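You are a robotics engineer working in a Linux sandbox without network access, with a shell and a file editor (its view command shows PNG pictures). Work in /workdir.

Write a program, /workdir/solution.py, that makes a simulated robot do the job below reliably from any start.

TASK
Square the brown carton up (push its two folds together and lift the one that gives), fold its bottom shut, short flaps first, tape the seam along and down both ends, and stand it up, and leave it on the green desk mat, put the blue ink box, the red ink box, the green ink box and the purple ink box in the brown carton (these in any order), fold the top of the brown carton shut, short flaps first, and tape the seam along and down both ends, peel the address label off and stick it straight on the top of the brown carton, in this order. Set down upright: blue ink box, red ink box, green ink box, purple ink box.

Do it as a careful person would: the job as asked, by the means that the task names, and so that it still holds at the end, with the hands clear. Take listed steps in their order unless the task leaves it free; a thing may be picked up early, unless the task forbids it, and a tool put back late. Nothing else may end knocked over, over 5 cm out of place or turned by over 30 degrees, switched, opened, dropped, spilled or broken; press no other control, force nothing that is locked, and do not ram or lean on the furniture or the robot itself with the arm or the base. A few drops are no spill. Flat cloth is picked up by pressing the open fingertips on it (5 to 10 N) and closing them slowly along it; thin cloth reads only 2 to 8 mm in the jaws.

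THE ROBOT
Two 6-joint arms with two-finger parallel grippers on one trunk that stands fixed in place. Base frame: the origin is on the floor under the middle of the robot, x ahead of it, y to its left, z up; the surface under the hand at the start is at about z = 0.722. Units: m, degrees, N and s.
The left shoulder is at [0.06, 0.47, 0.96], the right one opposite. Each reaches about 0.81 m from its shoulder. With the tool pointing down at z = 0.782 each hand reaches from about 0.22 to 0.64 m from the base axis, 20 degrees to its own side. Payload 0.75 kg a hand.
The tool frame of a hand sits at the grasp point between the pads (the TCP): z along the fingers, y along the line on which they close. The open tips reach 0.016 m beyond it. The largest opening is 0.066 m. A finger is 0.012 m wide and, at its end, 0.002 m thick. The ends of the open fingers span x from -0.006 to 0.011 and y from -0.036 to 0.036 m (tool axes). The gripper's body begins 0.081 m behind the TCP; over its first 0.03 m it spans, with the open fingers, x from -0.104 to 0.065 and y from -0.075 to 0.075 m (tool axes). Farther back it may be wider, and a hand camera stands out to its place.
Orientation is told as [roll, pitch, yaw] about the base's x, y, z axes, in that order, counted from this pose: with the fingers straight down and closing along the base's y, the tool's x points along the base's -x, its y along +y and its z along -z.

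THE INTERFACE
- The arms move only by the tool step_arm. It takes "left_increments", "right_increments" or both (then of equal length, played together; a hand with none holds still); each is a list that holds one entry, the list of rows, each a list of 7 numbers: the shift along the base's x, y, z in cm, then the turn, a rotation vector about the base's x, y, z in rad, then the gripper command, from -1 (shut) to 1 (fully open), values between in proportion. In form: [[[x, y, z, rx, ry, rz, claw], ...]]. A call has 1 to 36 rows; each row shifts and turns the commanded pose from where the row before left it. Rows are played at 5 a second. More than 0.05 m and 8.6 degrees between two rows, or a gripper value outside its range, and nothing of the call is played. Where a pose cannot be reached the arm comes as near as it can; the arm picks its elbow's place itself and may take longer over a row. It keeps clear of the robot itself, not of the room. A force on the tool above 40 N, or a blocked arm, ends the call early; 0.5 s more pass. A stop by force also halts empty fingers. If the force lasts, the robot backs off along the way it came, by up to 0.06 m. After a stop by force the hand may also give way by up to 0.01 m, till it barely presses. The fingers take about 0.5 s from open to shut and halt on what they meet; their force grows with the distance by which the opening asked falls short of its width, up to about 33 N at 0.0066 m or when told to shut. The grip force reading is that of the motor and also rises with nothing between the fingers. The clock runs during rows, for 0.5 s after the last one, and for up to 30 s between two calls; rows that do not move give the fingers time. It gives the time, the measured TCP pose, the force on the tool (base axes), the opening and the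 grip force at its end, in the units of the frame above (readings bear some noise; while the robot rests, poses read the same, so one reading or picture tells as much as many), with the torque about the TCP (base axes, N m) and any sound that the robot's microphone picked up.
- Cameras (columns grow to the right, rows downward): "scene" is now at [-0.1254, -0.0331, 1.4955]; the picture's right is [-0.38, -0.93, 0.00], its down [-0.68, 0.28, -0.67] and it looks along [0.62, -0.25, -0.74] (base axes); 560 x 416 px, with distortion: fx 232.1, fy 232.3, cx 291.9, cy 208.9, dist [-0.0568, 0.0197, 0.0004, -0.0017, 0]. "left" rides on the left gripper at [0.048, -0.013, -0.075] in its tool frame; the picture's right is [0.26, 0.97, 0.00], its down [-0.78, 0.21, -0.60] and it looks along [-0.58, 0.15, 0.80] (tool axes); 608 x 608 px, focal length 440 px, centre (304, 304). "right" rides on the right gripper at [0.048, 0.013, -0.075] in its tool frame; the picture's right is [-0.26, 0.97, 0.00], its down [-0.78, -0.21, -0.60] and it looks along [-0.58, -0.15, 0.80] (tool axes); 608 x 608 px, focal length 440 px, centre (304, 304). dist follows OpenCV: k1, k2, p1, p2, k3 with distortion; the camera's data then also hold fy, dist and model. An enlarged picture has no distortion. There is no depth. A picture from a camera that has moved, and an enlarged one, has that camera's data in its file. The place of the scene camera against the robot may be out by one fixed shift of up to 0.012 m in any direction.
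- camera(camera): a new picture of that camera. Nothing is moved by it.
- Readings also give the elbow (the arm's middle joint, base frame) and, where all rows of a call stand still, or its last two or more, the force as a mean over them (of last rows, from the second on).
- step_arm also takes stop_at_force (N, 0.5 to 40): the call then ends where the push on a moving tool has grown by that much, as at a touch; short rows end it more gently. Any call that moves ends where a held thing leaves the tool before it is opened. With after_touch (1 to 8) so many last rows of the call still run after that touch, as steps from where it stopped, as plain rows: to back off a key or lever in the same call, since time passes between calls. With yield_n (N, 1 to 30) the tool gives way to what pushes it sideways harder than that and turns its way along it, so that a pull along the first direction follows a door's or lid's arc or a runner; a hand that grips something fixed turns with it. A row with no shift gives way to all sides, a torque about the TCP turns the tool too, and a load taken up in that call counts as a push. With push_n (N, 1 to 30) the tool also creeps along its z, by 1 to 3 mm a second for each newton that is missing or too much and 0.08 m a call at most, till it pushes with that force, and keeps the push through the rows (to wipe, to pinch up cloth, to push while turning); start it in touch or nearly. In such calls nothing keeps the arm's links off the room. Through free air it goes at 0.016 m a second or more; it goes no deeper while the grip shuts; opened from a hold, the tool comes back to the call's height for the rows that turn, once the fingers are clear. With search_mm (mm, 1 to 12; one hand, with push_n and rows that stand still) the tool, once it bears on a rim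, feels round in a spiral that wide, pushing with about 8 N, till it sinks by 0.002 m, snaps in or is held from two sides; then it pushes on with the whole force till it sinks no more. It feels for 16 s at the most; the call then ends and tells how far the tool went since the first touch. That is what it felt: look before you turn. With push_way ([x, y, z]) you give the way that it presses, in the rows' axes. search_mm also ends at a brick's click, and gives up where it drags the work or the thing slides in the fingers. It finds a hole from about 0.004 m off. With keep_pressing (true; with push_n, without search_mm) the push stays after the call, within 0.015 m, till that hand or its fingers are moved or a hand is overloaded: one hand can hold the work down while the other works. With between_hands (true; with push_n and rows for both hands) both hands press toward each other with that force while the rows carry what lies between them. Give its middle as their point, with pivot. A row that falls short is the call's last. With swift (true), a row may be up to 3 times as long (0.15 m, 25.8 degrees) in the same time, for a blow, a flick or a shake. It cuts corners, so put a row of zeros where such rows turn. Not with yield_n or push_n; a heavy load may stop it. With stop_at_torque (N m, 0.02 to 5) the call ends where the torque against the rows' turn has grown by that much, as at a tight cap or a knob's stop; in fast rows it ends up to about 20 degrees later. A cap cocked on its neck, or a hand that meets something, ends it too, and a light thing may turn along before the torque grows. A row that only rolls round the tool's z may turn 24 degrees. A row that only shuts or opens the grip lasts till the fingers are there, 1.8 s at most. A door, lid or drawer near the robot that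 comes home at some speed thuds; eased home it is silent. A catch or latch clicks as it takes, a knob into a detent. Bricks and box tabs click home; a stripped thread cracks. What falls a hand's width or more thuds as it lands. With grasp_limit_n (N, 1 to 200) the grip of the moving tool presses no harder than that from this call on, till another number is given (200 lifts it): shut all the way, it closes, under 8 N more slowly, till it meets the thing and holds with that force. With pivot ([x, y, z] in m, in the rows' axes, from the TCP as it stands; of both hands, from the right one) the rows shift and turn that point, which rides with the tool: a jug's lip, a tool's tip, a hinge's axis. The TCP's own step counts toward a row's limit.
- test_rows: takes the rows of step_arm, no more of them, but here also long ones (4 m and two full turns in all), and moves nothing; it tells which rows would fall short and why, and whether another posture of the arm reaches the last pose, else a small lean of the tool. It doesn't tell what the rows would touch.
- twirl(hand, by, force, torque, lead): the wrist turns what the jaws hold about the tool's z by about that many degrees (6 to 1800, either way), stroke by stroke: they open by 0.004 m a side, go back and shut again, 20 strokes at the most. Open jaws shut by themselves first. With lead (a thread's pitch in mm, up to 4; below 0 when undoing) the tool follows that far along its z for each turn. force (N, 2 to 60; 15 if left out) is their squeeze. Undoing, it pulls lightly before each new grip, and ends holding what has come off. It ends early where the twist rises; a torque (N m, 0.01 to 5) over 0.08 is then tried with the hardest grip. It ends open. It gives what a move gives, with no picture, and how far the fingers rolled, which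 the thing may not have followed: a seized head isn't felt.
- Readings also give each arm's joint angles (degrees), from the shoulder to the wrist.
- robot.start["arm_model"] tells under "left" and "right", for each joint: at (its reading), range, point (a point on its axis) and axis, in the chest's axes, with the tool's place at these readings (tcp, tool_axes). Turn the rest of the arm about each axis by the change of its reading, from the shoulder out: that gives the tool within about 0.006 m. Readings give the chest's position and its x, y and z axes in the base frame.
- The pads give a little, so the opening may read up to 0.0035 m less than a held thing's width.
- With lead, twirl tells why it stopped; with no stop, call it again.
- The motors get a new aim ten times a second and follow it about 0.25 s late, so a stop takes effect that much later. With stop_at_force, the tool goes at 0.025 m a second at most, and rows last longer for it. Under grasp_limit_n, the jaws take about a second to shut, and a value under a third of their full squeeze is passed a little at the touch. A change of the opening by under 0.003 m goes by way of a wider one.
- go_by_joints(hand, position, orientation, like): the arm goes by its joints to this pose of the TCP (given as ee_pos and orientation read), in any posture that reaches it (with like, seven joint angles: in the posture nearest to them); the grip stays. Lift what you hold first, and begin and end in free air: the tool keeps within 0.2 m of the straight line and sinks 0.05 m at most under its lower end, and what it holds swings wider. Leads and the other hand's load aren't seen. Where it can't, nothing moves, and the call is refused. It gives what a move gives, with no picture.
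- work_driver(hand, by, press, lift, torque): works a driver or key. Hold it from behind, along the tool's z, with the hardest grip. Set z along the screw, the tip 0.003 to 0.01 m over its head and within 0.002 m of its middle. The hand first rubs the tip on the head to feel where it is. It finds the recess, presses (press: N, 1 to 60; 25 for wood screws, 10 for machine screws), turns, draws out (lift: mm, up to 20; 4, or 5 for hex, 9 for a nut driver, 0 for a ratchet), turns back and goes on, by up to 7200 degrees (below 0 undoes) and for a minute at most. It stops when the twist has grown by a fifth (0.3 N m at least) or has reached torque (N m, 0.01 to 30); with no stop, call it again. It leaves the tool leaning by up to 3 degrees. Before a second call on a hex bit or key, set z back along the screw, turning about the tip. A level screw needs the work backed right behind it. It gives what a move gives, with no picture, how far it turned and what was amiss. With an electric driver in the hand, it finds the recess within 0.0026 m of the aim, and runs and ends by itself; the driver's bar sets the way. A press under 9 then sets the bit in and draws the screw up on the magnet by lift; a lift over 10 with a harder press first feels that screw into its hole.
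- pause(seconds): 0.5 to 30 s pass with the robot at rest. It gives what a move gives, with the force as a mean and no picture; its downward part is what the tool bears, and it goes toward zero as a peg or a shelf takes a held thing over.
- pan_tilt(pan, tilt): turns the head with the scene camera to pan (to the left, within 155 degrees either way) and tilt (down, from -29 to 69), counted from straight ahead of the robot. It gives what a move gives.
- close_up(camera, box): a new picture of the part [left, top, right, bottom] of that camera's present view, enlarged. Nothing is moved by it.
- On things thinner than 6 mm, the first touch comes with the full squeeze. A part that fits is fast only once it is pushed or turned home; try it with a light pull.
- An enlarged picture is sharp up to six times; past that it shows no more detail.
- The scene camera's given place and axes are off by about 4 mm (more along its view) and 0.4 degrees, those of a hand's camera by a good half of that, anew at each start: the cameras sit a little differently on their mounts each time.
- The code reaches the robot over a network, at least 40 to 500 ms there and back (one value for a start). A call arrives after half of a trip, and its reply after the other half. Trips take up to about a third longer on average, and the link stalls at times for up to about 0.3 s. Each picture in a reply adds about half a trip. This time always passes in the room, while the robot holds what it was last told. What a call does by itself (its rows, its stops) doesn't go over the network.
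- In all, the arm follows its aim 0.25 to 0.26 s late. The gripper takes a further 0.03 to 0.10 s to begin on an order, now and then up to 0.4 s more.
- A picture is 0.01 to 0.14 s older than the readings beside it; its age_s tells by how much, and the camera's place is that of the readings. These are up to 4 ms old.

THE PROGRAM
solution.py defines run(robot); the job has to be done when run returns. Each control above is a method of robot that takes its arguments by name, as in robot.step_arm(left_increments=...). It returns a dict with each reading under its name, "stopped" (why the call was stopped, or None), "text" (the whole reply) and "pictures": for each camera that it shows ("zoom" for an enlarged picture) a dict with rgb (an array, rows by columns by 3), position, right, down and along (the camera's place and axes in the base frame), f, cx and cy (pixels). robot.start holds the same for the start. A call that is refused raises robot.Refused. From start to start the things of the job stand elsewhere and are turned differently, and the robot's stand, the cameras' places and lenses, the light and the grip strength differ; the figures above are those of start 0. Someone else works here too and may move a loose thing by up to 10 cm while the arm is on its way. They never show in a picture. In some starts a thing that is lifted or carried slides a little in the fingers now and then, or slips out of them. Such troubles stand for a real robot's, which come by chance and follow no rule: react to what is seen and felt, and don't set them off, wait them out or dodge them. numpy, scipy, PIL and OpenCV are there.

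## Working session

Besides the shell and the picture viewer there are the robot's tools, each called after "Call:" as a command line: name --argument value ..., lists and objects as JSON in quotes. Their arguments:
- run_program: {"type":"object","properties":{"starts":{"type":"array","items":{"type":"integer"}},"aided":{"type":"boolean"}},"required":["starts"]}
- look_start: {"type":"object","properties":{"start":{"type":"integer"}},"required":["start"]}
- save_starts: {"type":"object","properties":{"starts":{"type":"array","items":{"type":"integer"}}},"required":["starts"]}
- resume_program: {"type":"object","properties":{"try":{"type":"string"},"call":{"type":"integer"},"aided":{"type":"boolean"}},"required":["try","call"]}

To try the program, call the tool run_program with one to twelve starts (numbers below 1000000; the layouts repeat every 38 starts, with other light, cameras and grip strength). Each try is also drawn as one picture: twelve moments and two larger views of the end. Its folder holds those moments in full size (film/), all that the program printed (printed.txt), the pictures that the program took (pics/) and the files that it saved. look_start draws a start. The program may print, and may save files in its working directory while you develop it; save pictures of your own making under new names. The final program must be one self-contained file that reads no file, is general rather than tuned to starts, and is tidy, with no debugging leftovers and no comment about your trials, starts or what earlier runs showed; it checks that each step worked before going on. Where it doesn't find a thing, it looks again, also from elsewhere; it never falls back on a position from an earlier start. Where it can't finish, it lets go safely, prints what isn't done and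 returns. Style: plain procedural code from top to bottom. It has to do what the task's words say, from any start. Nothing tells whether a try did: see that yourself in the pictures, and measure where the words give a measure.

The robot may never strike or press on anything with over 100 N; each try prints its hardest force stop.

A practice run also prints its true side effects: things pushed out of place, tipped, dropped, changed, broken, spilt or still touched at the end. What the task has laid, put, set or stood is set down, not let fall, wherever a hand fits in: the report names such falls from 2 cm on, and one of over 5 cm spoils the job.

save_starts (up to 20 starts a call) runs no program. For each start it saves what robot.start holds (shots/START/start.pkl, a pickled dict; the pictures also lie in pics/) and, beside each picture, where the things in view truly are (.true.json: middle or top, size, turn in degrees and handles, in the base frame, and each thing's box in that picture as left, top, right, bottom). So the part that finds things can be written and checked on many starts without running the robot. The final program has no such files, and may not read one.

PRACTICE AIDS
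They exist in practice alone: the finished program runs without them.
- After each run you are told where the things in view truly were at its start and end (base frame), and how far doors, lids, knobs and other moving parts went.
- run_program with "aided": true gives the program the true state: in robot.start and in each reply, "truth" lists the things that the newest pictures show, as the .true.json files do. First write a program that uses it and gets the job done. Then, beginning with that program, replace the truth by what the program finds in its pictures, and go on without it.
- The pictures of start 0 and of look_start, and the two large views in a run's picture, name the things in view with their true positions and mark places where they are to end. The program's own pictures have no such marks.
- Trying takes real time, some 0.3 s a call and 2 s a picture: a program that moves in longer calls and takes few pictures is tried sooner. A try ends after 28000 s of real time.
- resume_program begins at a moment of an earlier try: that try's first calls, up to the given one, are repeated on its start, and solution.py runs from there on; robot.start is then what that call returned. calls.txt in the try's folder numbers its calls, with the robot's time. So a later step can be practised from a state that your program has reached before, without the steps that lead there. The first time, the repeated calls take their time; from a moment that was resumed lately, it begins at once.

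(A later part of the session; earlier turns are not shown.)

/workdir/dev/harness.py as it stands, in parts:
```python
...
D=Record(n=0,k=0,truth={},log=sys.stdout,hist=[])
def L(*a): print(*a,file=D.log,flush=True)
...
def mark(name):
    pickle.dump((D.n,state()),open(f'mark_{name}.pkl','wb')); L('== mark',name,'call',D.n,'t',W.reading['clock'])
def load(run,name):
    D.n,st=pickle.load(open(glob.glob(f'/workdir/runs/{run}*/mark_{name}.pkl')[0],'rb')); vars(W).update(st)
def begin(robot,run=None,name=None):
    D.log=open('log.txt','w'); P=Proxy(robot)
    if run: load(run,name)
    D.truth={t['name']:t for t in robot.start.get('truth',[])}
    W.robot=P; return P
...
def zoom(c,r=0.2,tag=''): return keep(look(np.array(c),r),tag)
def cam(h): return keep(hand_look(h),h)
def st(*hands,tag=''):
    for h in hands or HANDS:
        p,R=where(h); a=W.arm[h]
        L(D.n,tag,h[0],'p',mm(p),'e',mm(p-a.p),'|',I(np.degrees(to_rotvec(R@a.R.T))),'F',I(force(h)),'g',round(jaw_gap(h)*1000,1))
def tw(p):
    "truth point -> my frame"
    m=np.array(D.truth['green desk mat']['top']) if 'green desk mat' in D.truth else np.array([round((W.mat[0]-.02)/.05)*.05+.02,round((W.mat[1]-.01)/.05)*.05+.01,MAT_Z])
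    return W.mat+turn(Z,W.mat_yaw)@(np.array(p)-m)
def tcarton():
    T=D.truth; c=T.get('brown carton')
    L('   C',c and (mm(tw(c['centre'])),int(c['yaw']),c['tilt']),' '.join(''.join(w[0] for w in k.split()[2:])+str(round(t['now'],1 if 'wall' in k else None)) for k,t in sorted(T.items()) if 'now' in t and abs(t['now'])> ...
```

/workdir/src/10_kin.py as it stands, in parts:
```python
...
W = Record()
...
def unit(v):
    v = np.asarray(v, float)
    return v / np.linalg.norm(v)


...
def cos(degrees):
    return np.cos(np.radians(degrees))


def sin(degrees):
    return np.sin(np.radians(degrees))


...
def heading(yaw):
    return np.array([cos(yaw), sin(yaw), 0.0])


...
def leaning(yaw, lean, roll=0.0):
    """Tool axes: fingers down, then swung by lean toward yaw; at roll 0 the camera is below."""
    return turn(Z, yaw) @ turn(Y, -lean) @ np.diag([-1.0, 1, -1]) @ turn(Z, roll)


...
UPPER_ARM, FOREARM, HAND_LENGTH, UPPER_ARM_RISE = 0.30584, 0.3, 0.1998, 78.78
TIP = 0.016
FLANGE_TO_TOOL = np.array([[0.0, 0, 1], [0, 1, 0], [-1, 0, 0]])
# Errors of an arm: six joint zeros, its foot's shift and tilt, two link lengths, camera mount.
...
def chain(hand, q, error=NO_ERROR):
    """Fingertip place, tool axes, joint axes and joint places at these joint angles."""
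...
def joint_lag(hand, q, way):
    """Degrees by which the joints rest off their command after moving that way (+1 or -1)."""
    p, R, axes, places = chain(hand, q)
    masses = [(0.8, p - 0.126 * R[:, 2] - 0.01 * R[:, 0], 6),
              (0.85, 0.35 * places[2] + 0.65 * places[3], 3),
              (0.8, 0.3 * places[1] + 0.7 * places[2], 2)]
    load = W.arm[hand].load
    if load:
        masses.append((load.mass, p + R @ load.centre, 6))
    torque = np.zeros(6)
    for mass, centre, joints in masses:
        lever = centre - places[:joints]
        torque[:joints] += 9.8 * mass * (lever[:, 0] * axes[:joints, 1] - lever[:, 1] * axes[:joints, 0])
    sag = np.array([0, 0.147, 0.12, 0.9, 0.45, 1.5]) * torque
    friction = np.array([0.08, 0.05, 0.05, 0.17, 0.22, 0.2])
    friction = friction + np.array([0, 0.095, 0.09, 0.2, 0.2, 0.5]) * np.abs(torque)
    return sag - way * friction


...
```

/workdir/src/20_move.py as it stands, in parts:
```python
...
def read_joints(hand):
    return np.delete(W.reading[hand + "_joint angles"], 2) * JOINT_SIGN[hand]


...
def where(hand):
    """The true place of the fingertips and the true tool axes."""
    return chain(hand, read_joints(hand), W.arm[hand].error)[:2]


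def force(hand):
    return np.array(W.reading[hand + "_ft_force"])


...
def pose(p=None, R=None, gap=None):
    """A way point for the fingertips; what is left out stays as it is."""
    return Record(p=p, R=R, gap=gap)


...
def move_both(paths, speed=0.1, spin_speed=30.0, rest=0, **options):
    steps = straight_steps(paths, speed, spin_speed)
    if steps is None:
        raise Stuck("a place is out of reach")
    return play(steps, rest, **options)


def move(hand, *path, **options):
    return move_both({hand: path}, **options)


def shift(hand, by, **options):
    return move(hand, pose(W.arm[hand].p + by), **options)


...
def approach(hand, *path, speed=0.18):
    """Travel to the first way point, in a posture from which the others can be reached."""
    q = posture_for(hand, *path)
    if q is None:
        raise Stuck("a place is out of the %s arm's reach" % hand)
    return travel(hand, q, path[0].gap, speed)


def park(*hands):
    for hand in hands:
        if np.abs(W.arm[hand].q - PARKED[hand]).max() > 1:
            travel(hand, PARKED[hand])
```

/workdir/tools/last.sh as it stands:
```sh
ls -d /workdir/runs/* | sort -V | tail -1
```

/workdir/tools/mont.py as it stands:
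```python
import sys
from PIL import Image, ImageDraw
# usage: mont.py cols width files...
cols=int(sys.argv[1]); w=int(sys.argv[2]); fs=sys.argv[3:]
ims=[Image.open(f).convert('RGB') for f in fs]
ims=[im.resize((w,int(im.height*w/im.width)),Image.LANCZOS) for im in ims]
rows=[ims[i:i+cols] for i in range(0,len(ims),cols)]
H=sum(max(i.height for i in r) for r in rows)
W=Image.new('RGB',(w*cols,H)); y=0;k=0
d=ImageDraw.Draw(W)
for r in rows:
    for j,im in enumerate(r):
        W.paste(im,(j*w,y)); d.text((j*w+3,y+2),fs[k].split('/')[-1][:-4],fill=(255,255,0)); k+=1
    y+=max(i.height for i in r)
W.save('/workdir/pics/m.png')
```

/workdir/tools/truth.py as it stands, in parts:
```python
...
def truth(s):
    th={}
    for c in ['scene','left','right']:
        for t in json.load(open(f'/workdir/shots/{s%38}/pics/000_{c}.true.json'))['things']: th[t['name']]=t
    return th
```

```bash
cd /workdir && cat src/30_see.py; cat tools/v.sh; cat runs/013_start18/log.txt | tail -50; ls runs/013_start18
```

```text
# ---------------------------------------------------------------- pictures

OTHER, WHITE, GREEN, BROWN = range(4)
SCENE_ERROR_SPREAD = np.array([0.008, 0.008, 0.008, 0.007, 0.007, 0.007])


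def as_view(picture):
    axes = np.column_stack([picture["right"], picture["down"], picture["along"]])
    return Record(rgb=np.asarray(picture["rgb"]), p=np.array(picture["position"], float), R=axes,
                  f=np.array([picture["f"], picture.get("fy", picture["f"])]),
                  centre=np.array([picture["cx"], picture["cy"]]), dist=picture.get("dist"))


def moved(view, p, R):
    return Record(**{**vars(view), "p": p, "R": R})


def true_scene_view(view, error):
    return moved(view, view.p + error[:3], from_rotvec(error[3:]) @ view.R)


def true_hand_view(view, hand, q, error):
    (p0, R0), (p, R) = chain(hand, q)[:2], chain(hand, q, error)[:2]
    return moved(view, p + R @ (R0.T @ (view.p - p0) + error[13:16]),
                 R @ from_rotvec(error[16:]) @ R0.T @ view.R)


def project(view, points):
    local = (np.asarray(points) - view.p) @ view.R
    xy = local[..., :2] / np.maximum(local[..., 2:], 0.005)
    if view.dist is not None:
        r2 = (xy ** 2).sum(-1, keepdims=True)
        xy = xy * (1 + view.dist[0] * r2 + view.dist[1] * r2 ** 2)
    return view.centre + view.f * xy


def on_plane(view, pixels, point, normal=Z):
    """Where the rays through these pixels meet a plane."""
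    xy = (np.asarray(pixels, float) - view.centre) / view.f
    rays = np.concatenate([xy, np.ones_like(xy[..., :1])], -1) @ view.R.T
    return view.p + rays * (((point - view.p) @ normal) / (rays @ normal))[..., None]


def sample(image, pixels, smooth=True):
    """The image's values at a two-dimensional array of pixel places; zero outside it."""
    places = np.clip(pixels - 0.5, -99, 9999).astype(np.float32)
    return cv2.remap(image, places, None, cv2.INTER_LINEAR if smooth else cv2.INTER_NEAREST)


def add_colours(view, white=None):
    """Add brightness, redness, blueness (all against the desk's white) and a class per pixel."""
    rgb = cv2.GaussianBlur(view.rgb.astype(np.float32), (0, 0), 0.8) + 2
    if white is None:
        pixels = rgb[::4, ::4].reshape(-1, 3)
        darkest = pixels.min(1)
        white = np.median(pixels[darkest >= np.percentile(darkest, 88)], 0)
    rgb = rgb / white
    view.white, view.light = white, rgb.mean(2)
    view.red, view.blue = np.log(rgb[..., 0] / rgb[..., 1]), np.log(rgb[..., 2] / rgb[..., 1])
    view.kind = np.full(view.light.shape, OTHER, np.uint8)
    view.kind[(abs(view.red) < 0.13) & (abs(view.blue) < 0.15) & (view.light > 0.5)] = WHITE
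    view.kind[(view.red < -0.25) & (view.blue > view.red + 0.1) & (view.blue < 0) & (view.light > 0.1)] = GREEN
    view.kind[(view.red > 0.13) & (view.red < 0.65) & (view.blue < -0.2) & (view.light > 0.1)] = BROWN
    return view


def scene_picture(points):
    """An enlarged picture from the head that just holds these points."""
    pixels = project(W.head, points)
    size = np.array(W.head.rgb.shape[1::-1])
    span = size * min(1.0, max((np.ptp(pixels, axis=0) / size).max(), 1 / 6))
    corner = np.clip((pixels.min(0) + pixels.max(0) - span) / 2, 0, size - span)
    box = [int(v) for v in (*corner, *(corner + span))]
    return as_view(W.robot.close_up(camera="scene", box=box)["pictures"]["zoom"])


def around(centre, radius):
    return centre + radius * np.vstack([W.head.R.T[:2], -W.head.R.T[:2]])


def look(centre, radius):
    """A picture from the head of what lies within radius of centre."""
    view = true_scene_view(scene_picture(around(centre, radius)), W.scene_error)
    return add_colours(view, W.white.get("scene"))


def hand_look(hand):
    view = as_view(W.robot.camera(camera=hand)["pictures"][hand])
    return add_colours(true_hand_view(view, hand, read_joints(hand), W.arm[hand].error), W.white.get(hand))


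def from_above(view, image, centre, half, cell=0.002, smooth=False):
    """The image laid out on the level plane through centre (rows along x), and each cell's place."""
    ticks = np.arange(-half, half, cell)
    places = centre + ticks[:, None, None] * X + ticks[None, :, None] * Y
    return sample(image, project(view, places), smooth), places


def best_rectangle(score, places, size, yaws):
    """Middle, yaw and mean score of the rectangle that covers most of a score laid out from above."""
    cell = dist(places[0, 0], places[1, 0])
    middle = (np.array(score.shape) - 1) / 2
    best = (-np.inf,)
    for yaw in yaws:
        spin = cv2.getRotationMatrix2D(tuple(middle), -float(yaw), 1)
        turned = cv2.warpAffine(score.astype(np.float32), spin, score.shape)
        means = cv2.blur(turned, (round(size[1] / cell), round(size[0] / cell)), borderType=cv2.BORDER_CONSTANT)
        if means.max() > best[0]:
            offset = (np.array(np.unravel_index(means.argmax(), means.shape)) - middle) * cell
            best = (means.max(), places.mean((0, 1)) + turn(Z, yaw) @ np.append(offset, 0), float(yaw))
    return best[1], best[2], float(best[0])


def outline(corners, spacing=0.006, closed=True):
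    """Points along a polygon, and its direction at each."""
    points, ways = [], []
    for a, b in zip(corners if closed else corners[:-1], np.roll(corners, -1, 0)):
        count = max(1, int(dist(a, b) / spacing))
        points += [a + (b - a) * (i + 0.5) / count for i in range(count)]
        ways += [unit(b - a)] * count
    return np.array(points), np.array(ways)


def rectangle(size):
    return np.array([[1, 1, 0], [-1, 1, 0], [-1, -1, 0], [1, -1, 0]]) * np.append(size[:2], 0) / 2


def find_edges(view, points, ways, inside, outside, reach):
    """Near each point of an outline (anticlockwise), the pixel where inside changes to outside."""
    pixels = project(view, points)
    along = project(view, points + 0.001 * ways) - pixels
    normals = along[:, ::-1] * [-1, 1] / (np.linalg.norm(along, axis=1, keepdims=True) + 1e-9)
    offsets = np.arange(-reach - 4, reach + 4.1, 0.5)
    lines = pixels[:, None] + offsets[:, None] * normals[:, None]
    colour = sample(view.rgb.astype(np.float32), lines)
    change = ndimage.gaussian_filter1d(np.linalg.norm(colour[:, 10:-6] - colour[:, 6:-10], axis=2), 1.5, axis=1)
    change *= sample(inside.astype(np.uint8), lines, False)[:, :-16]
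    change *= sample(outside.astype(np.uint8), lines, False)[:, 16:]
    found = (change.max(1) > 8) & ((points - view.p) @ view.R[:, 2] > 0.03)
    return pixels + offsets[8 + change.argmax(1), None] * normals, normals, found


def edge_misfit(view, points, edges):
    pixels, normals, found = edges
    return ((project(view, points[found]) - pixels[found]) * normals[found]).sum(1)


# ---------------------------------------------------------------- calibration on the mat

def mat_outline(place):
    points, ways = outline(rectangle(MAT_SIZE), 0.008)
    R = turn(Z, place[2])
    return points @ R.T + [place[0], place[1], MAT_Z], ways @ R.T


def spot_mat(view):
    kinds, places = from_above(view, view.kind, np.array([0.45, -0.15, MAT_Z]), 0.5, 0.004)
    score = 1.0 * (kinds == GREEN) + 0.15 * (kinds == BROWN) - 1.0 * (kinds == WHITE)
    centre, yaw, share = best_rectangle(score, places, MAT_SIZE, range(-20, 21, 2))
    return (centre, yaw) if share > 0.2 else None


def find_mat():
    """Turn the head to the mat; it stays so from here on."""
    for pan, tilt in ((-12, 50), (-35, 50), (15, 50)):
        note(W.robot.pan_tilt(pan=pan, tilt=tilt))
        note(W.robot.pause(seconds=0.5))
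        W.head = add_colours(as_view(W.robot.camera(camera="scene")["pictures"]["scene"]))
        found = spot_mat(W.head)
        if found:
            W.mat, W.mat_yaw = found
            return
    raise Stuck("the green desk mat is not in sight")


def viewing_postures(hand, count):
    """Postures, as unlike as can be, in which the hand's camera sees the mat."""
    sight = np.array([-0.58, 0.15 if hand == "left" else -0.15, 0.8])
    options = []
    for yaw in range(0, 360, 30):
        for lean in (10, 30, 50):
            for roll in range(0, 360, 40):
                R = leaning(yaw, lean, roll)
                p = W.mat - 0.42 * R @ sight - R @ [0.048, 0, -0.091]
                for q in postures(hand, p, R)[:1]:
                    if (R @ sight)[2] < -0.6 and p[0] > 0.26 and joint_room(q) > 8 and q[4] > 20 and abs(q[3]) < 110:
                        options.append(q)
    options = [q for q in options if clearance(hand, q, OPEN) > 0.06]
    marks = np.array([[*(q[:3] / 30), q[3] / 40, q[4] / 35, cos(q[5]), sin(q[5])] for q in options])
    chosen = [int(marks[:, 1].argmax())]
    while len(chosen) < count:
        chosen.append(int(np.linalg.norm(marks[:, None] - marks[chosen], axis=2).min(1).argmax()))
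    return sorted((options[i] for i in chosen), key=lambda q: q[5])


def fit_errors(shots):
    """Fit the mat's place and the errors of the head and both arms to pictures of the mat."""
    count = len(ARM_ERROR_SPREAD)
    spread = np.r_[0.1, 0.1, 5.0, SCENE_ERROR_SPREAD, ARM_ERROR_SPREAD, ARM_ERROR_SPREAD]
    first = np.r_[W.mat[:2], W.mat_yaw, np.zeros(len(spread) - 3)]
    part = {"scene": slice(3, 9), "left": slice(9, 9 + count), "right": slice(9 + count, None)}
    rim, ways = outline(rectangle(MAT_SIZE), 0.008)

    def laid_out(x):
        values = first + x * spread
        views = [true_scene_view(view, values[part[camera]]) if camera == "scene"
                 else true_hand_view(view, camera, q, values[part[camera]]) for camera, q, view in shots]
        return views, rim @ turn(Z, values[2]).T + [values[0], values[1], MAT_Z]

    def misfits(x):
        views, points = laid_out(x)
        return [edge_misfit(view, points, found) for view, found in zip(views, edges)]

    x = np.zeros(len(spread))
    for reach in (60, 30, 12, 5, 3):
        views, points = laid_out(x)
        edges = [find_edges(view, points, ways @ turn(Z, W.mat_yaw).T, view.kind == GREEN, view.kind == WHITE, reach)
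                 for view in views]
        misfit = np.concatenate(misfits(x))
        slopes = np.column_stack([(np.concatenate(misfits(x + 0.001 * e)) - misfit) / 0.001 for e in np.eye(len(x))])
        step = np.zeros(len(x))
        for scale in np.geomspace(reach, reach / 5, 8):
            weighted = slopes.T / (1 + ((misfit + slopes @ step) / scale) ** 2) ** 2 / (1.2 * reach) ** 2
            step = -np.linalg.solve(weighted @ slopes + np.eye(len(x)), weighted @ misfit + x)
        x += step
    values = first + x * spread
    W.mat, W.mat_yaw, W.scene_error = np.append(values[:2], MAT_Z), values[2], values[part["scene"]]
    for hand, arm in W.arm.items():
        arm.error = values[part[hand]]
        arm.p, arm.R = chain(hand, arm.q, arm.error)[:2]
    return [int((np.abs(misfit) < 1.5).sum()) for misfit in misfits(x)]


def calibrate():
    """Learn where the fingertips and the cameras truly are, by looking at the mat with all three."""
    shots = [("scene", None, add_colours(scene_picture(W.mat + rectangle(MAT_SIZE + 0.08))))]
    for count in (8, 11):
        for hand in HANDS:
            for q in viewing_postures(hand, count):
                travel(hand, q)
                note(W.robot.pause(seconds=0.5))
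                view = as_view(W.robot.camera(camera=hand)["pictures"][hand])
                shots.append((hand, read_joints(hand), add_colours(view)))
            park(hand)
        hits = fit_errors(shots)
        good = [camera for (camera, _, _), n in zip(shots, hits) if n > 30]
        if "scene" in good and min(good.count(hand) for hand in HANDS) >= 6:
            for camera in set(good):
                W.white[camera] = np.median([view.white for name, _, view in shots if name == camera], 0)
            return
    raise Stuck("the cameras do not agree on where the mat is")


def wake_up(robot):
    """Take the arms out of the way, find the mat and calibrate on it."""
    W.robot, W.reading, W.white = robot, robot.start, {}
    W.arm = {hand: Record(error=NO_ERROR, way=np.zeros(6), gap=OPEN, load=None) for hand in HANDS}
    for hand in HANDS:
        adopt_measured(hand)
    play({hand: joint_steps(hand, [arm.q, lifted(hand, arm.q, 0.08), PARKED[hand] + [0, 4, 4, 0, 0, 0]], OPEN, 0.18)
          for hand, arm in W.arm.items()})
    for hand in HANDS:
        go_by_joints(hand, PARKED[hand])
    find_mat()
    W.blocks = {"desk": [block([0.5, 0, TABLE_Z - 0.5], np.eye(3), [2, 3, 1])],
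                "deck": [block([-0.33, 0, 0.335], np.eye(3), [1, 1.3, 1])],
                "sheet": [block(W.mat + [0.42, 0, 0.14], np.eye(3), [0.4, 0.5, 0.3])],
                "unknown": [block(W.mat + 0.04 * Z, np.eye(3), [0.6, 1.0, 0.08])]}
    calibrate()
    del W.blocks["unknown"]
D=$(sh /workdir/tools/last.sh); date +%T; echo $D; tail -c 1500 $D/printed.txt; cat $D/log.txt; python3 /workdir/tools/mont.py ${1:-3} ${2:-480} $D/s*${3:-}.png
61  r p 299 -352 723 e 0 -1 -1 | 0 0 0 F -2 -1 4 g 0.0
62  r p 299 -352 721 e 0 -1 0 | 0 0 0 F -2 -2 12 g 0.0
63  r p 299 -352 721 e 0 -1 0 | 0 0 0 F -3 -2 13 g 0.0
64  r p 299 -352 721 e 0 -1 3 | 0 0 0 F -8 -5 29 g 0.0
65  r p 299 -352 721 e 0 -1 3 | 0 0 0 F -8 -4 32 g 0.0
  !! 66 step_arm stopped in row 1 (right hand): the force on the tool passed its limit at 43 N (the readings are from after the stop); the commanded pose is now the measured one
66  r p 300 -357 721 e 0 0 0 | 0 0 0 F -3 -6 21 g 2.1
67  r p 299 -353 721 e -1 4 0 | 0 0 0 F -1 -1 1 g 0.0
72  l p 486 35 726 e 2 2 -1 | 0 0 0 F -8 7 3 g 65.9
72  r p 450 -330 734 e 6 14 10 | 0 -2 3 F -5 1 12 g 65.8
73  l p 485 24 728 e 3 3 1 | 0 0 0 F -10 11 4 g 65.9
73  r p 450 -325 731 e 5 8 6 | -1 -1 1 F -5 0 6 g 65.9
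   C ('473 -84 727', -96, 2) bw178.0 lw2.0
75  l p 488 25 727 e 6 8 0 | 0 0 0 F -12 14 6 g 65.9
75  r p 452 -325 730 e 6 -7 5 | -1 0 0 F -10 -9 12 g 65.9
   C ('475 -83 727', -96, 2) bw178.0 lw2.0
77  l p 495 28 726 e 14 15 -1 | 1 0 0 F -10 16 7 g 65.9
77  r p 458 -321 730 e 10 -18 5 | -1 -1 0 F -10 -14 14 g 65.9
   C ('482 -80 727', -97, 2) bw178.0 lw2.0
79  l p 503 32 727 e 22 24 0 | 1 -1 0 F -11 18 8 g 65.9
79  r p 464 -317 730 e 14 -29 5 | -1 -1 0 F -12 -20 18 g 65.9
   C ('488 -76 727', -97, 2) bw178.0 lw2.0
87  l p 494 40 738 e 6 0 11 | -1 0 1 F -9 8 15 g 65.9
87  r p 452 -326 731 e 3 11 7 | -1 -1 2 F -6 1 8 g 65.8
88  l p 499 34 737 e 11 6 10 | 0 0 2 F -8 10 14 g 65.9
88  r p 454 -322 727 e 4 4 2 | -1 0 0 F -5 -1 4 g 65.9
   C ('476 -76 724', -96, 0) bw178.0 lw2.0
90  l p 501 31 737 e 14 7 10 | 0 0 2 F -8 9 12 g 65.9
90  r p 455 -307 728 e 3 4 3 | -1 0 0 F -5 -2 4 g 65.9
   C ('477 -61 724', -96, 0) bw178.0 lw2.0
92  l p 501 26 737 e 15 7 10 | 0 0 2 F -7 10 12 g 65.9
92  r p 457 -292 728 e 3 4 3 | -1 0 0 F -5 -2 4 g 65.9
   C ('478 -46 724', -96, 0) bw178.0 lw2.0
94  l p 502 23 737 e 16 8 10 | 0 0 2 F -7 10 13 g 65.9
94  r p 458 -276 728 e 3 5 3 | 0 0 0 F -5 -2 4 g 65.9
   C ('479 -31 724', -96, 0) bw178.0 lw2.0
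102  l p 493 92 727 e 1 2 0 | 0 0 0 F -9 8 3 g 65.9
102  r p 453 -283 727 e 1 6 3 | -1 0 0 F -5 -2 3 g 65.9
103  l p 494 81 727 e 3 4 0 | 0 0 0 F -9 10 3 g 65.9
103  r p 456 -274 728 e 2 2 3 | -1 0 0 F -6 -5 3 g 65.9
   C ('479 -28 724', -96, 0) bw178.0 lw2.0 rw2.0
105  l p 500 85 726 e 10 12 -1 | 1 0 0 F -10 12 6 g 65.9
105  r p 460 -270 727 e 6 -8 2 | -1 0 0 F -6 -9 2 g 65.9
   C ('482 -23 724', -96, 0) bw178.0 lw2.0 rw2.0
107  l p 507 91 726 e 17 22 -1 | 1 0 0 F -6 12 5 g 65.9
107  r p 465 -264 726 e 9 -17 1 | -2 0 0 F -8 -13 3 g 65.9
   C ('487 -17 724', -96, 0) bw178.0 lw2.0 rw2.0
109  l p 511 94 726 e 22 30 -1 | 1 0 1 F -10 19 7 g 65.9
109  r p 471 -261 726 e 13 -29 1 | -2 1 0 F -10 -17 8 g 65.9
   C ('491 -14 724', -95, 0) bw178.0 lw2.0 rw2.0
calls.txt
film
film.png
log.txt
pics
printed.txt
s01_69_.pkl
s01_69_.png
s02_74_.pkl
s02_74_.png
s03_76_.pkl
s03_76_.png
s04_78_.pkl
s04_78_.png
s05_80_.pkl
s05_80_.png
s06_81_left.pkl
s06_81_left.png
s07_82_right.pkl
s07_82_right.png
s08_84_.pkl
s08_84_.png
s09_89_.pkl
s09_89_.png
s10_91_.pkl
s10_91_.png
s11_93_.pkl
s11_93_.png
s12_95_.pkl
s12_95_.png
s13_96_left.pkl
s13_96_left.png
s14_97_right.pkl
s14_97_right.png
s15_99_.pkl
s15_99_.png
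s16_104_.pkl
s16_104_.png
s17_106_.pkl
s17_106_.png
s18_108_.pkl
s18_108_.png
s19_110_.pkl
s19_110_.png
s20_111_left.pkl
s20_111_left.png
s21_112_right.pkl
s21_112_right.png
solution.py
```

View /workdir/start0/pics/000_scene.png

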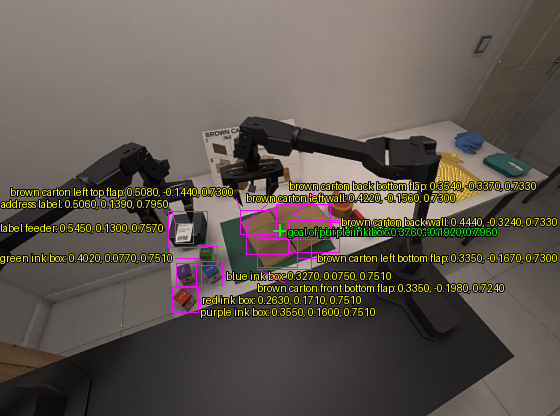

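```bash
cd /workdir && python3 tools/mont.py 3 520 runs/013_start18/s01_69_.png runs/013_start18/s05_80_.png runs/013_start18/s19_110_.png runs/013_start18/s06_81_left.png runs/013_start18/s20_111_left.png runs/013_start18/s21_112_right.png; cat shots/18/pics/*scene.true.json | head -120; ls shots/18 shots/18/pics
```

```text
{"time_s": 0.0, "things": [{"name": "brown carton", "centre": [0.472, -0.085, 0.724], "size": [0.2, 0.111, 0.004], "yaw": -96.0, "tilt": 0, "foot_top_z": [0.722, 0.725]}, {"name": "green desk mat", "top": [0.47, -0.09, 0.722], "size": [0.4, 0.3], "yaw": -90.0}, {"name": "blue ink box", "centre": [0.378, 0.166, 0.751], "size": [0.042, 0.042, 0.062], "yaw": 46.0, "tilt": 0, "foot_top_z": [0.72, 0.782], "box": [208, 256, 229, 281]}, {"name": "brown carton inside", "top": [0.423, -0.08, 0.795], "size": [0.188, 0.128], "yaw": -96.0}, {"name": "red ink box", "centre": [0.362, 0.252, 0.751], "size": [0.042, 0.042, 0.062], "yaw": -64.0, "tilt": 0, "foot_top_z": [0.72, 0.782], "box": [181, 263, 202, 288]}, {"name": "green ink box", "centre": [0.514, 0.183, 0.751], "size": [0.042, 0.042, 0.062], "yaw": -73.0, "tilt": 0, "foot_top_z": [0.72, 0.782], "box": [208, 226, 225, 248]}, {"name": "purple ink box", "centre": [0.451, 0.26, 0.751], "size": [0.042, 0.042, 0.062], "yaw": 61.0, "tilt": 0, "foot_top_z": [0.72, 0.782], "box": [182, 241, 203, 265]}, {"name": "address label", "centre": [0.629, 0.224, 0.795], "size": [0.055, 0.085, 0.0], "yaw": -110.0, "tilt": 0, "foot_top_z": [0.794, 0.796], "box": [194, 199, 216, 217]}, {"name": "brown carton left bottom flap", "centre": [0.389, -0.046, 0.73], "handles": [[0.359, -0.065, 0.731]], "moves": "turns", "axis": [-0.11, -0.99, 0.03], "pivot": [0.424, -0.05, 0.73], "now": 0.0, "shut_open": [90.0, 0.0], "box": [263, 252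, 302, 272]}, {"name": "brown carton front bottom flap", "centre": [0.382, -0.076, 0.724], "handles": [[0.358, -0.041, 0.724]], "moves": "turns", "axis": [0.11, 0.99, 0.0], "pivot": [0.417, -0.079, 0.724], "now": 0.0, "shut_open": [90.0, 0.0], "box": [263, 255, 319, 273]}, {"name": "brown carton left wall", "centre": [0.476, -0.056, 0.73], "moves": "turns", "axis": [-0.99, 0.11, 0.0], "pivot": [0.468, -0.125, 0.731], "now": 2.0, "shut_open": [90.0, 0.0], "box": [262, 230, 301, 255]}, {"name": "brown carton back bottom flap", "centre": [0.367, -0.215, 0.733], "handles": [[0.336, -0.244, 0.733]], "moves": "turns", "axis": [-0.11, -0.99, 0.0], "pivot": [0.402, -0.219, 0.733], "now": 0.0, "shut_open": [90.0, 0.0], "box": [302, 252, 360, 271]}, {"name": "brown carton back wall", "centre": [0.457, -0.225, 0.733], "moves": "turns", "axis": [-0.99, 0.11, 0.0], "pivot": [0.447, -0.324, 0.731], "now": 178.0, "shut_open": [90.0, 0.0], "box": [300, 228, 357, 254]}, {"name": "brown carton left top flap", "centre": [0.563, -0.065, 0.73], "handles": [[0.59, -0.068, 0.73]], "moves": "turns", "axis": [0.11, 0.99, -0.03], "pivot": [0.527, -0.061, 0.73], "now": 0.0, "shut_open": [90.0, 0.0], "box": [264, 217, 300, 231]}, {"name": "brown carton front top flap", "centre": [0.563, -0.095, 0.724], "handles": [[0.59, -0.098, 0.724]], "moves": "turns", "axis": [-0.11, -0.99, 0.0], "pivot": [0.528, -0.091, 0.724], "now": 0.0, "shut_open": [90.0, 0.0]}, {"name": "brown carton back top flap", "centre": [0.548, -0.234, 0.733], "handles": [[0.575, -0.237, 0.733]], "moves": "turns", "axis": [0.11, 0.99, 0.0], "pivot": [0.513, -0.231, 0.733], "now": 0.0, "shut_open": [90.0, 0.0], "box": [301, 215, 350, 229]}]}shots/18:
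pics
start.pkl

shots/18/pics:
000_left.json
000_left.png
000_left.true.json
000_right.json
000_right.png
000_right.true.json
000_scene.json
000_scene.png
000_scene.true.json
```

View /workdir/pics/m.png

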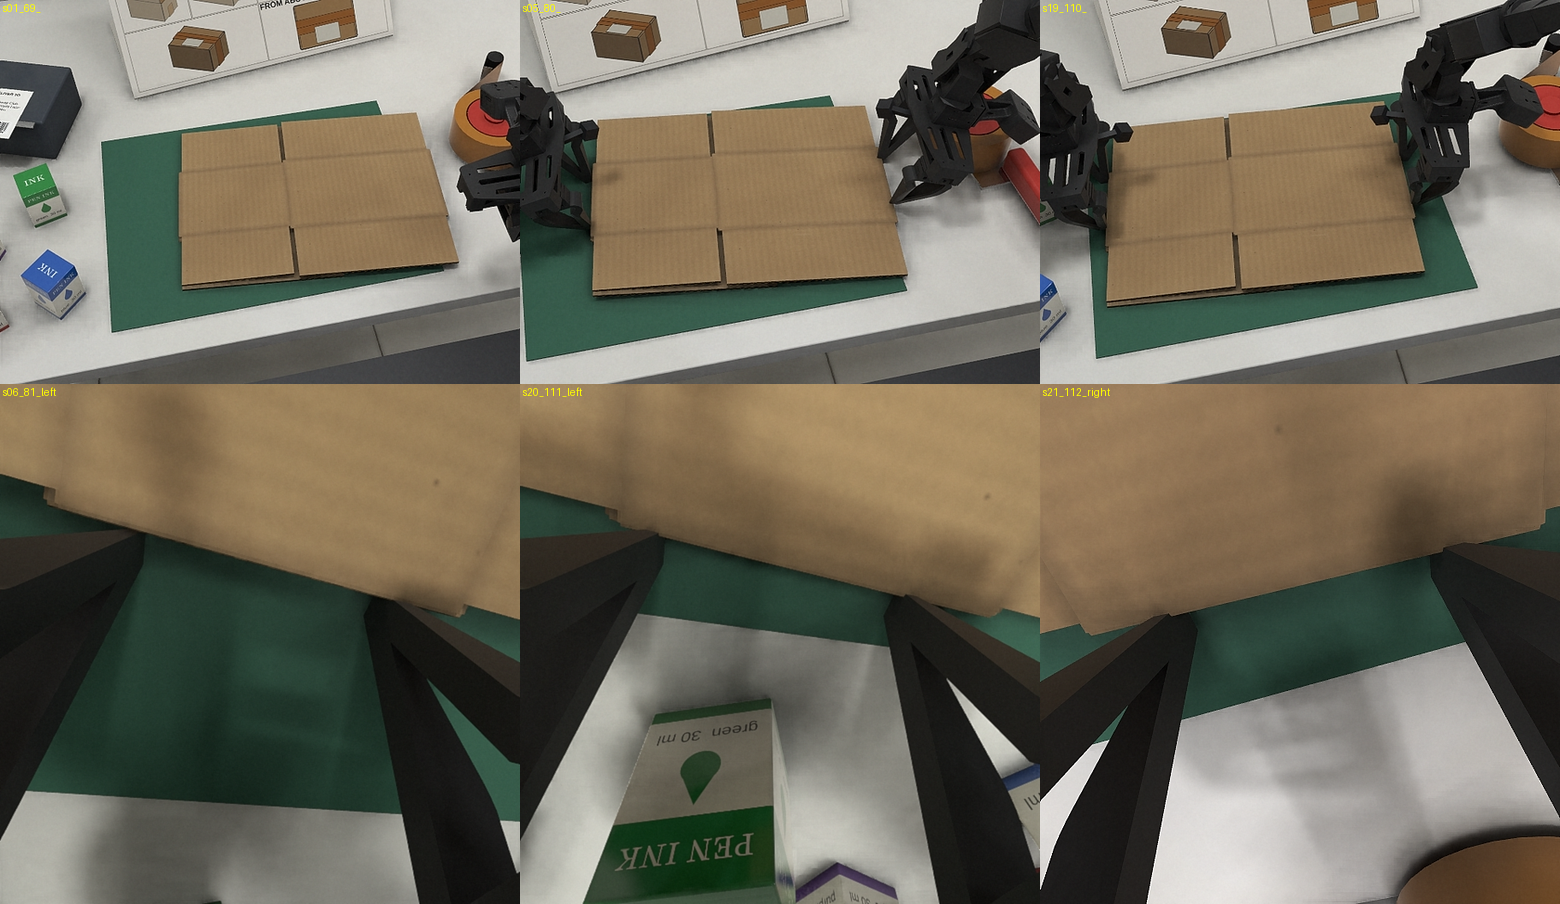

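```bash
cd /workdir && cat > /tmp/a.py <<'E'
import sys; sys.path.insert(0,'/workdir/dev')
from harness import *
for f in ['s03_76_','s04_78_','s05_80_','s17_106_','s18_108_','s19_110_']:
    v,T,s=pickle.load(open(f'/workdir/runs/013_start18/{f}.pkl','rb')); vars(W).update(s)
    for h in HANDS:
        a=W.arm[h]; q=read_joints(h); p,R,ax,pl=chain(h,q)
        F=force(h); M=np.array(W.reading[h+'_torque'])
        tau=(np.cross(p-TIP*R[:,2]-pl,F)*ax).sum(1)+ax@M
        print(f,h[0],'dq',np.round(q-a.q,1),'tau',np.round(tau,2))
E
python3 /tmp/a.py
```

```text
s03_76_ l dq [ 1.   0.1 -0.3 -0.1  0.8  1.2] tau [0.48 0.19 3.29 0.33 3.14 0.12]
s03_76_ r dq [-0.7 -0.6 -0.7 -2.5  0.6  1.6] tau [-1.95 -2.24  2.79 -0.94  1.91 -0.16]
s04_78_ l dq [ 1.8  0.2 -0.4  0.4  0.8  1.6] tau [ 2.56 -0.25  3.03  0.93  3.12  0.26]
s04_78_ r dq [-2.2 -0.5 -0.9 -2.9  1.   0.6] tau [-3.73 -2.72  3.25 -1.5   2.08 -0.23]
s05_80_ l dq [ 2.9  0.3 -0.7  0.8  1.2  2.2] tau [ 2.93 -0.54  3.27  1.04  3.67  0.31]
s05_80_ r dq [-3.7 -0.5 -0.9 -3.3  1.1 -0.3] tau [-5.71 -3.62  4.01 -2.19  2.49 -0.36]
s17_106_ l dq [ 1.4  0.3 -0.4  0.5  0.6  0.9] tau [ 1.43 -0.03  2.88  0.53  2.71  0.1 ]
s17_106_ r dq [-0.9  0.3 -1.2 -1.6  1.6  0.5] tau [-2.16  0.8   3.14 -0.79  1.5  -0.05]
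s18_108_ l dq [ 2.5  0.1 -0.   0.9  0.6  1.6] tau [ 2.85 -0.22  2.37  1.07  2.49  0.27]
s18_108_ r dq [-1.8  0.4 -1.3 -2.3  2.1 -0.1] tau [-3.32  1.05  4.24 -1.33  2.17 -0.21]
s19_110_ l dq [ 3.2 -0.1  0.2  1.2  0.8  2. ] tau [4.54 0.39 4.04 1.49 3.85 0.25]
s19_110_ r dq [-3.3  0.3 -1.1 -2.5  2.4 -1.7] tau [-4.49  0.02  4.87 -1.79  3.   -0.4 ]
```

```bash
cd /workdir && python3 - <<'E'
import re
s=open('src/10_kin.py').read()
s=s.replace('''    return sag - way * friction
''','''    pushed = JOINT_GIVE * (np.cross(p - places, W.arm[hand].push) * axes).sum(1)
    return sag - way * friction - pushed
''')
s=s.replace('''TIP = 0.016
''','''JOINT_GIVE = np.array([0.72, 0.147, 0.12, 0.9, 0.5, 5.5])  # degrees per N m
TIP = 0.016
''')
open('src/10_kin.py','w').write(s)
s=open('src/30_see.py').read()
s=s.replace("gap=OPEN, load=None)","gap=OPEN, load=None, push=np.zeros(3))")
open('src/30_see.py','w').write(s)
s=open('dev/harness.py').read()
s=s.replace("vars(W).update(st)\n","vars(W).update(st)\n    for a in W.arm.values(): vars(a).setdefault('push',np.zeros(3))\n")
open('dev/harness.py','w').write(s)
E
cat > solution.py <<'E'
import sys; sys.path.insert(0,'/workdir/dev')
from harness import *
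def wall(): 
    T=D.truth
    return T['brown carton left wall']['now'] if 'brown carton left wall' in T else 180-T['brown carton back wall']['now']
def run(robot):
    P=begin(robot,'012','cal')
    for la,lb in ((19,19),):
        zoom(W.mat,0.25)
        c=D.truth['brown carton']; a=c['yaw']; u=heading(a)
        O=tw(c['centre']); O[2]=0.722
        A=O-0.1*u; B=O+0.1*u; C=B+0.14*u
        RL=leaning(a,la,180); RR=leaning(a+180,lb,180)
        approach('right',pose(C+0.02*u+0.05*Z,leaning(a+180,0,180),OPEN))
        move('right',pose(C+0.02*u+0.003*Z),pose(C-0.012*u+0.003*Z),pose(C-0.010*u+0.004*Z,RR),speed=0.05)
        A,B,C=A-0.02*u,B-0.02*u,C-0.02*u
        approach('left',pose(A-0.025*u+0.05*Z,RL,OPEN))
        move('left',pose(A-0.015*u+0.005*Z),speed=0.05); st()
        for F in (4,10,17,24):
            W.arm['left'].push=F*u; W.arm['right'].push=-F*u
            move_both({'left':[pose(A-0.009*u+0.005*Z)],'right':[pose(C+0.009*u+0.004*Z)]},speed=0.03,rest=2); st()
        zoom(B,0.22); tcarton(); mark('sq')
        for th in (5,8,12,17,24,32,42):
            Cn=B+0.14*(cos(th)*u+sin(th)*Z)
            d=unit(Cn-A); F=24 if wall()<8 else 8
            W.arm['left'].push=F*d; W.arm['right'].push=-F*d
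            move_both({'left':[pose(A-0.009*u+0.005*Z)],'right':[pose(Cn+0.009*u-0.001*Z)]},speed=0.03,rest=2); st()
            zoom(B,0.22); tcarton()
        cam('left');cam('right'); mark('open')
E
```

```text
(no output)
```

Call:
resume_program --try "012_start18" --call 58 --aided true

```text
start 18: the program ran to its end; ended at 154 s after 26 calls; force stops 0; side effects: none; picture: runs/014_start18/film.png
truly, at the start (base frame, m): brown carton middle [0.472, -0.085, 0.724], turned -96.0 degrees; green desk mat top [0.47, -0.09, 0.722], turned -90.0 degrees; blue ink box middle [0.378, 0.166, 0.751], turned 46.0 degrees; brown carton inside top [0.423, -0.08, 0.795], turned -96.0 degrees; red ink box middle [0.362, 0.252, 0.751], turned -64.0 degrees; green ink box middle [0.514, 0.183, 0.751], turned -73.0 degrees; purple ink box middle [0.451, 0.26, 0.751], turned 61.0 degrees; address label middle [0.629, 0.224, 0.795], turned -110.0 degrees; brown carton left bottom flap middle [0.389, -0.046, 0.73], turned to 0.0 degrees (shut 90.0, open 0.0); brown carton front bottom flap middle [0.382, -0.076, 0.724], turned to 0.0 degrees (shut 90.0, open 0.0); brown carton left wall middle [0.476, -0.056, 0.73], turned to 2.0 degrees (shut 90.0, open 0.0); brown carton back bottom flap middle [0.367, -0.215, 0.733], turned to 0.0 degrees (shut 90.0, open 0.0); brown carton back wall middle [0.457, -0.225, 0.733], turned to 178.0 degrees (shut 90.0, open 0.0); brown carton left top flap middle [0.563, -0.065, 0.73], turned to 0.0 degrees (shut 90.0, open 0.0); brown carton front top flap middle [0.563, -0.095, 0.724], turned to 0.0 degrees (shut 90.0, open 0.0); brown carton back top flap middle [0.548, -0.234, 0.733], turned to 0.0 degrees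 (shut 90.0, open 0.0)
truly, at the end (base frame, m): brown carton middle [0.464, -0.089, 0.724], turned -92.0 degrees; green desk mat top [0.47, -0.09, 0.722], turned -90.0 degrees; blue ink box middle [0.378, 0.166, 0.751], turned 46.0 degrees; brown carton inside top [0.414, -0.088, 0.795], turned -92.0 degrees; red ink box middle [0.362, 0.252, 0.751], turned -64.0 degrees; green ink box middle [0.514, 0.183, 0.751], turned -73.0 degrees; purple ink box middle [0.451, 0.26, 0.751], turned 61.0 degrees; address label middle [0.629, 0.224, 0.795], turned -110.0 degrees; brown carton left wall middle [0.465, -0.059, 0.73], turned to 2.0 degrees (shut 90.0, open 0.0); brown carton left bottom flap middle [0.377, -0.056, 0.73], turned to -0.0 degrees (shut 90.0, open 0.0); brown carton front bottom flap middle [0.372, -0.086, 0.724], turned to 0.4 degrees (shut 90.0, open 0.0); brown carton back wall middle [0.458, -0.229, 0.733], turned to 178.0 degrees (shut 90.0, open 0.0); brown carton back bottom flap middle [0.367, -0.226, 0.733], turned to 0.0 degrees (shut 90.0, open 0.0); brown carton right bottom flap middle [0.37, -0.256, 0.726], turned to 0.2 degrees (shut 90.0, open 0.0); brown carton left top flap middle [0.552, -0.063, 0.73], turned to 0.0 degrees (shut 90.0, open 0.0); brown carton front top flap middle [0.555, -0.093, 0.724], turned to 0.0 degrees (shut 90.0, open 0.0)
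truly, parts that move: brown carton left bottom flap turns from 90 (shut) to 0 (open) degrees: 0 at the start, 0 to 0 on the way, -0 at the end; brown carton front bottom flap turns from 90 (shut) to 0 (open) degrees: 0 at the start, 0 to 0.4 on the way, 0.4 at the end; brown carton left wall turns from 90 (shut) to 0 (open) degrees: 2 at the start, 2 to 2 on the way, 2 at the end; brown carton back bottom flap turns from 90 (shut) to 0 (open) degrees: 0 at the start, 0 to 0 on the way, 0 at the end; brown carton back wall turns from 90 (shut) to 0 (open) degrees: 178 at the start, 178 to 178 on the way, 178 at the end; brown carton left top flap turns from 90 (shut) to 0 (open) degrees: 0 at the start, 0 to 0 on the way, 0 at the end; brown carton front top flap turns from 90 (shut) to 0 (open) degrees: 0 at the start, 0 to 0 on the way, 0 at the end; brown carton back top flap turns from 90 (shut) to 0 (open) degrees: 0 at the start, 0 to 0 on the way, 0 at the end
```

```bash
cd /workdir && sh tools/v.sh 4 400
```

```text
02:58:08
/workdir/runs/014_start18
63  l p 487 49 728 e 2 1 1 | 0 0 0 F -8 8 4 g 65.9
63  r p 448 -315 727 e 1 0 1 | 0 0 0 F 2 0 -4 g 65.9
64  l p 484 42 727 e -1 0 0 | 0 0 0 F -10 14 3 g 65.9
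64  r p 447 -312 727 e 0 1 1 | 0 0 0 F 2 -2 -4 g 65.9
65  l p 484 42 727 e 0 -1 0 | 0 0 0 F -9 19 2 g 65.9
65  r p 447 -312 727 e 0 2 1 | 0 0 0 F 2 -8 -2 g 65.9
66  l p 484 42 727 e 0 -1 0 | 0 0 0 F -1 18 2 g 65.9
66  r p 448 -313 727 e 1 1 1 | 0 0 0 F 1 -14 -3 g 65.9
  !! 67 step_arm stopped in row 3 (left hand): the arm was blocked (hand on something outside); the commanded pose is now the measured one
67  l p 485 42 728 e 0 0 0 | 0 0 0 F -7 7 2 g 65.9
67  r p 447 -313 727 e 0 0 0 | 0 0 0 F 1 0 1 g 65.9
   C ('472 -66 724', -96, 0) bw178.0 lw2.0
== mark sq call 68 t 139.0
  !! 69 step_arm stopped in row 4 (left hand): the arm was blocked (hand on something outside); the commanded pose is now the measured one
69  l p 491 44 730 e 0 0 0 | 0 0 0 F -8 7 2 g 65.9
69  r p 451 -309 738 e 0 0 0 | 0 0 0 F -1 0 1 g 65.9
   C ('477 -64 724', -97, 0) bw178.0 lw2.0
71  l p 424 -34 751 e -61 -76 24 | -5 -1 -6 F 0 -1 -4 g 65.9
71  r p 437 -263 751 e -10 49 10 | 2 -1 5 F 6 2 -6 g 65.9
   C ('463 -90 724', -92, 0) bw178.0 lw2.0
73  l p 424 -34 751 e -61 -76 24 | -5 -1 -6 F 1 -2 -5 g 65.9
73  r p 436 -263 759 e -12 48 9 | 2 -1 4 F 2 0 -6 g 65.9
   C ('463 -90 724', -92, 0) bw178.0 lw2.0
75  l p 425 -35 755 e -59 -78 28 | -5 -1 -6 F 7 -9 -5 g 65.9
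75  r p 435 -259 772 e -13 49 10 | 2 0 4 F 4 1 -5 g 65.9
   C ('463 -90 724', -92, 0) bw178.0 lw2.0
77  l p 426 -35 756 e -58 -77 29 | -5 -1 -6 F 6 -7 -5 g 65.9
77  r p 435 -253 786 e -13 49 8 | 2 0 4 F 1 1 -6 g 65.9
   C ('463 -90 724', -92, 0) bw178.0 lw2.0
79  l p 428 -35 758 e -56 -78 31 | -5 -1 -6 F 10 -12 -5 g 65.9
79  r p 436 -243 804 e -13 49 9 | 2 -1 4 F 1 0 -5 g 65.9
   C ('463 -90 724', -92, 0) bw178.0 lw2.0
81  l p 430 -34 759 e -54 -76 32 | -5 -1 -6 F 4 -5 -5 g 65.9
81  r p 436 -230 822 e -15 48 8 | 2 -1 4 F 0 0 -6 g 65.9
   C ('463 -90 724', -92, 0) bw178.0 lw2.0
== mark open call 84 t 153.3
```

```bash
cd /workdir && cat >> dev/harness.py <<'E'
def wall(): 
    T=D.truth
    for k in ('left','right'):
        if f'brown carton {k} wall' in T: return T[f'brown carton {k} wall']['now']
    return 180-T['brown carton back wall']['now'] if 'brown carton back wall' in T else -1
def touch_z(h,top,bottom,step=0.001):
    "lower in small steps; return model z of contact"
    p=W.arm[h].p.copy(); p[2]=top; move(h,pose(p),speed=0.05,rest=1); f0=force(h)[2]
    while p[2]>bottom:
        p=p-step*Z; move(h,pose(p),rest=1)
        if force(h)[2]>f0+4: break
    st(h,tag='touch'); return where(h)[0][2]
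E
cat > solution.py <<'E'
import sys; sys.path.insert(0,'/workdir/dev')
from harness import *
def run(robot):
    P=begin(robot,'012','cal')
    zoom(W.mat,0.25)
    c=D.truth['brown carton']; a=c['yaw']; u=heading(a)
    O=tw(c['centre']); O[2]=0.722
    # drag nearer
    M=O+0.07*u
    approach('right',pose(M+0.05*Z,leaning(a+90,0,0),OPEN))
    z=touch_z('right',0.738,0.725)
    shift('right',-0.0005*Z)
    move('right',pose(W.arm['right'].p-0.10*X+0.01*Y,leaning(0,0,0)),speed=0.06); st('right')
    shift('right',0.05*Z); park('right')
    zoom(W.mat,0.25); tcarton()
    c=D.truth['brown carton']; a=c['yaw']; u=heading(a)
    O=tw(c['centre']); O[2]=0.722
    A=O-0.1*u; B=O+0.1*u; C=B+0.14*u
    RL=leaning(a,20,-90); RR=leaning(a+180,20,90)
    def tipof(R,way): # centre so that the outer finger's pad is at 0
        y=R[:,1]*np.sign(R[:,1]@way); return 0.033*y
    oL,oR=tipof(RL,u),tipof(RR,-u)
    approach('right',pose(C+0.015*u+0.04*Z+oR,RR,OPEN))
    approach('left',pose(A-0.015*u+0.04*Z+oL,RL,OPEN))
    zl=touch_z('left',0.729+oL[2],0.715); shift('left',0.001*Z)
    zr=touch_z('right',0.729+oR[2],0.715); shift('right',0.003*Z)
    L('touch',zl-oL[2],zr-oR[2])
    pl=A-0.004*u+oL; pl[2]=zl+0.0005; pr=C+0.004*u+oR; pr[2]=zr+0.003
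    W.x=Record(pl=pl,pr=pr,A=A,B=B,C=C,u=u)
    for F in (0,6):
        W.arm['left'].push=F*u; W.arm['right'].push=-F*u
        move_both({'left':[pose(pl)],'right':[pose(pr)]},speed=0.03,rest=2); st()
    zoom(B,0.22); tcarton(); cam('left');cam('right'); mark('sq')
    for F,up in ((12,0.004),(15,0.012),(18,0.02),(21,0.02),(24,0.02),(27,0.02),(30,0.02)):
        d=unit(C+up*Z-A)
        W.arm['left'].push=F*d; W.arm['right'].push=-F*d
        ok=move_both({'left':[pose(pl)],'right':[pose(pr+up*Z)]},speed=0.03,rest=4); st()
        zoom(B,0.22); tcarton()
        if not ok or wall()>4: break
    cam('left');cam('right'); mark('open')
E
```

```text
(no output)
```

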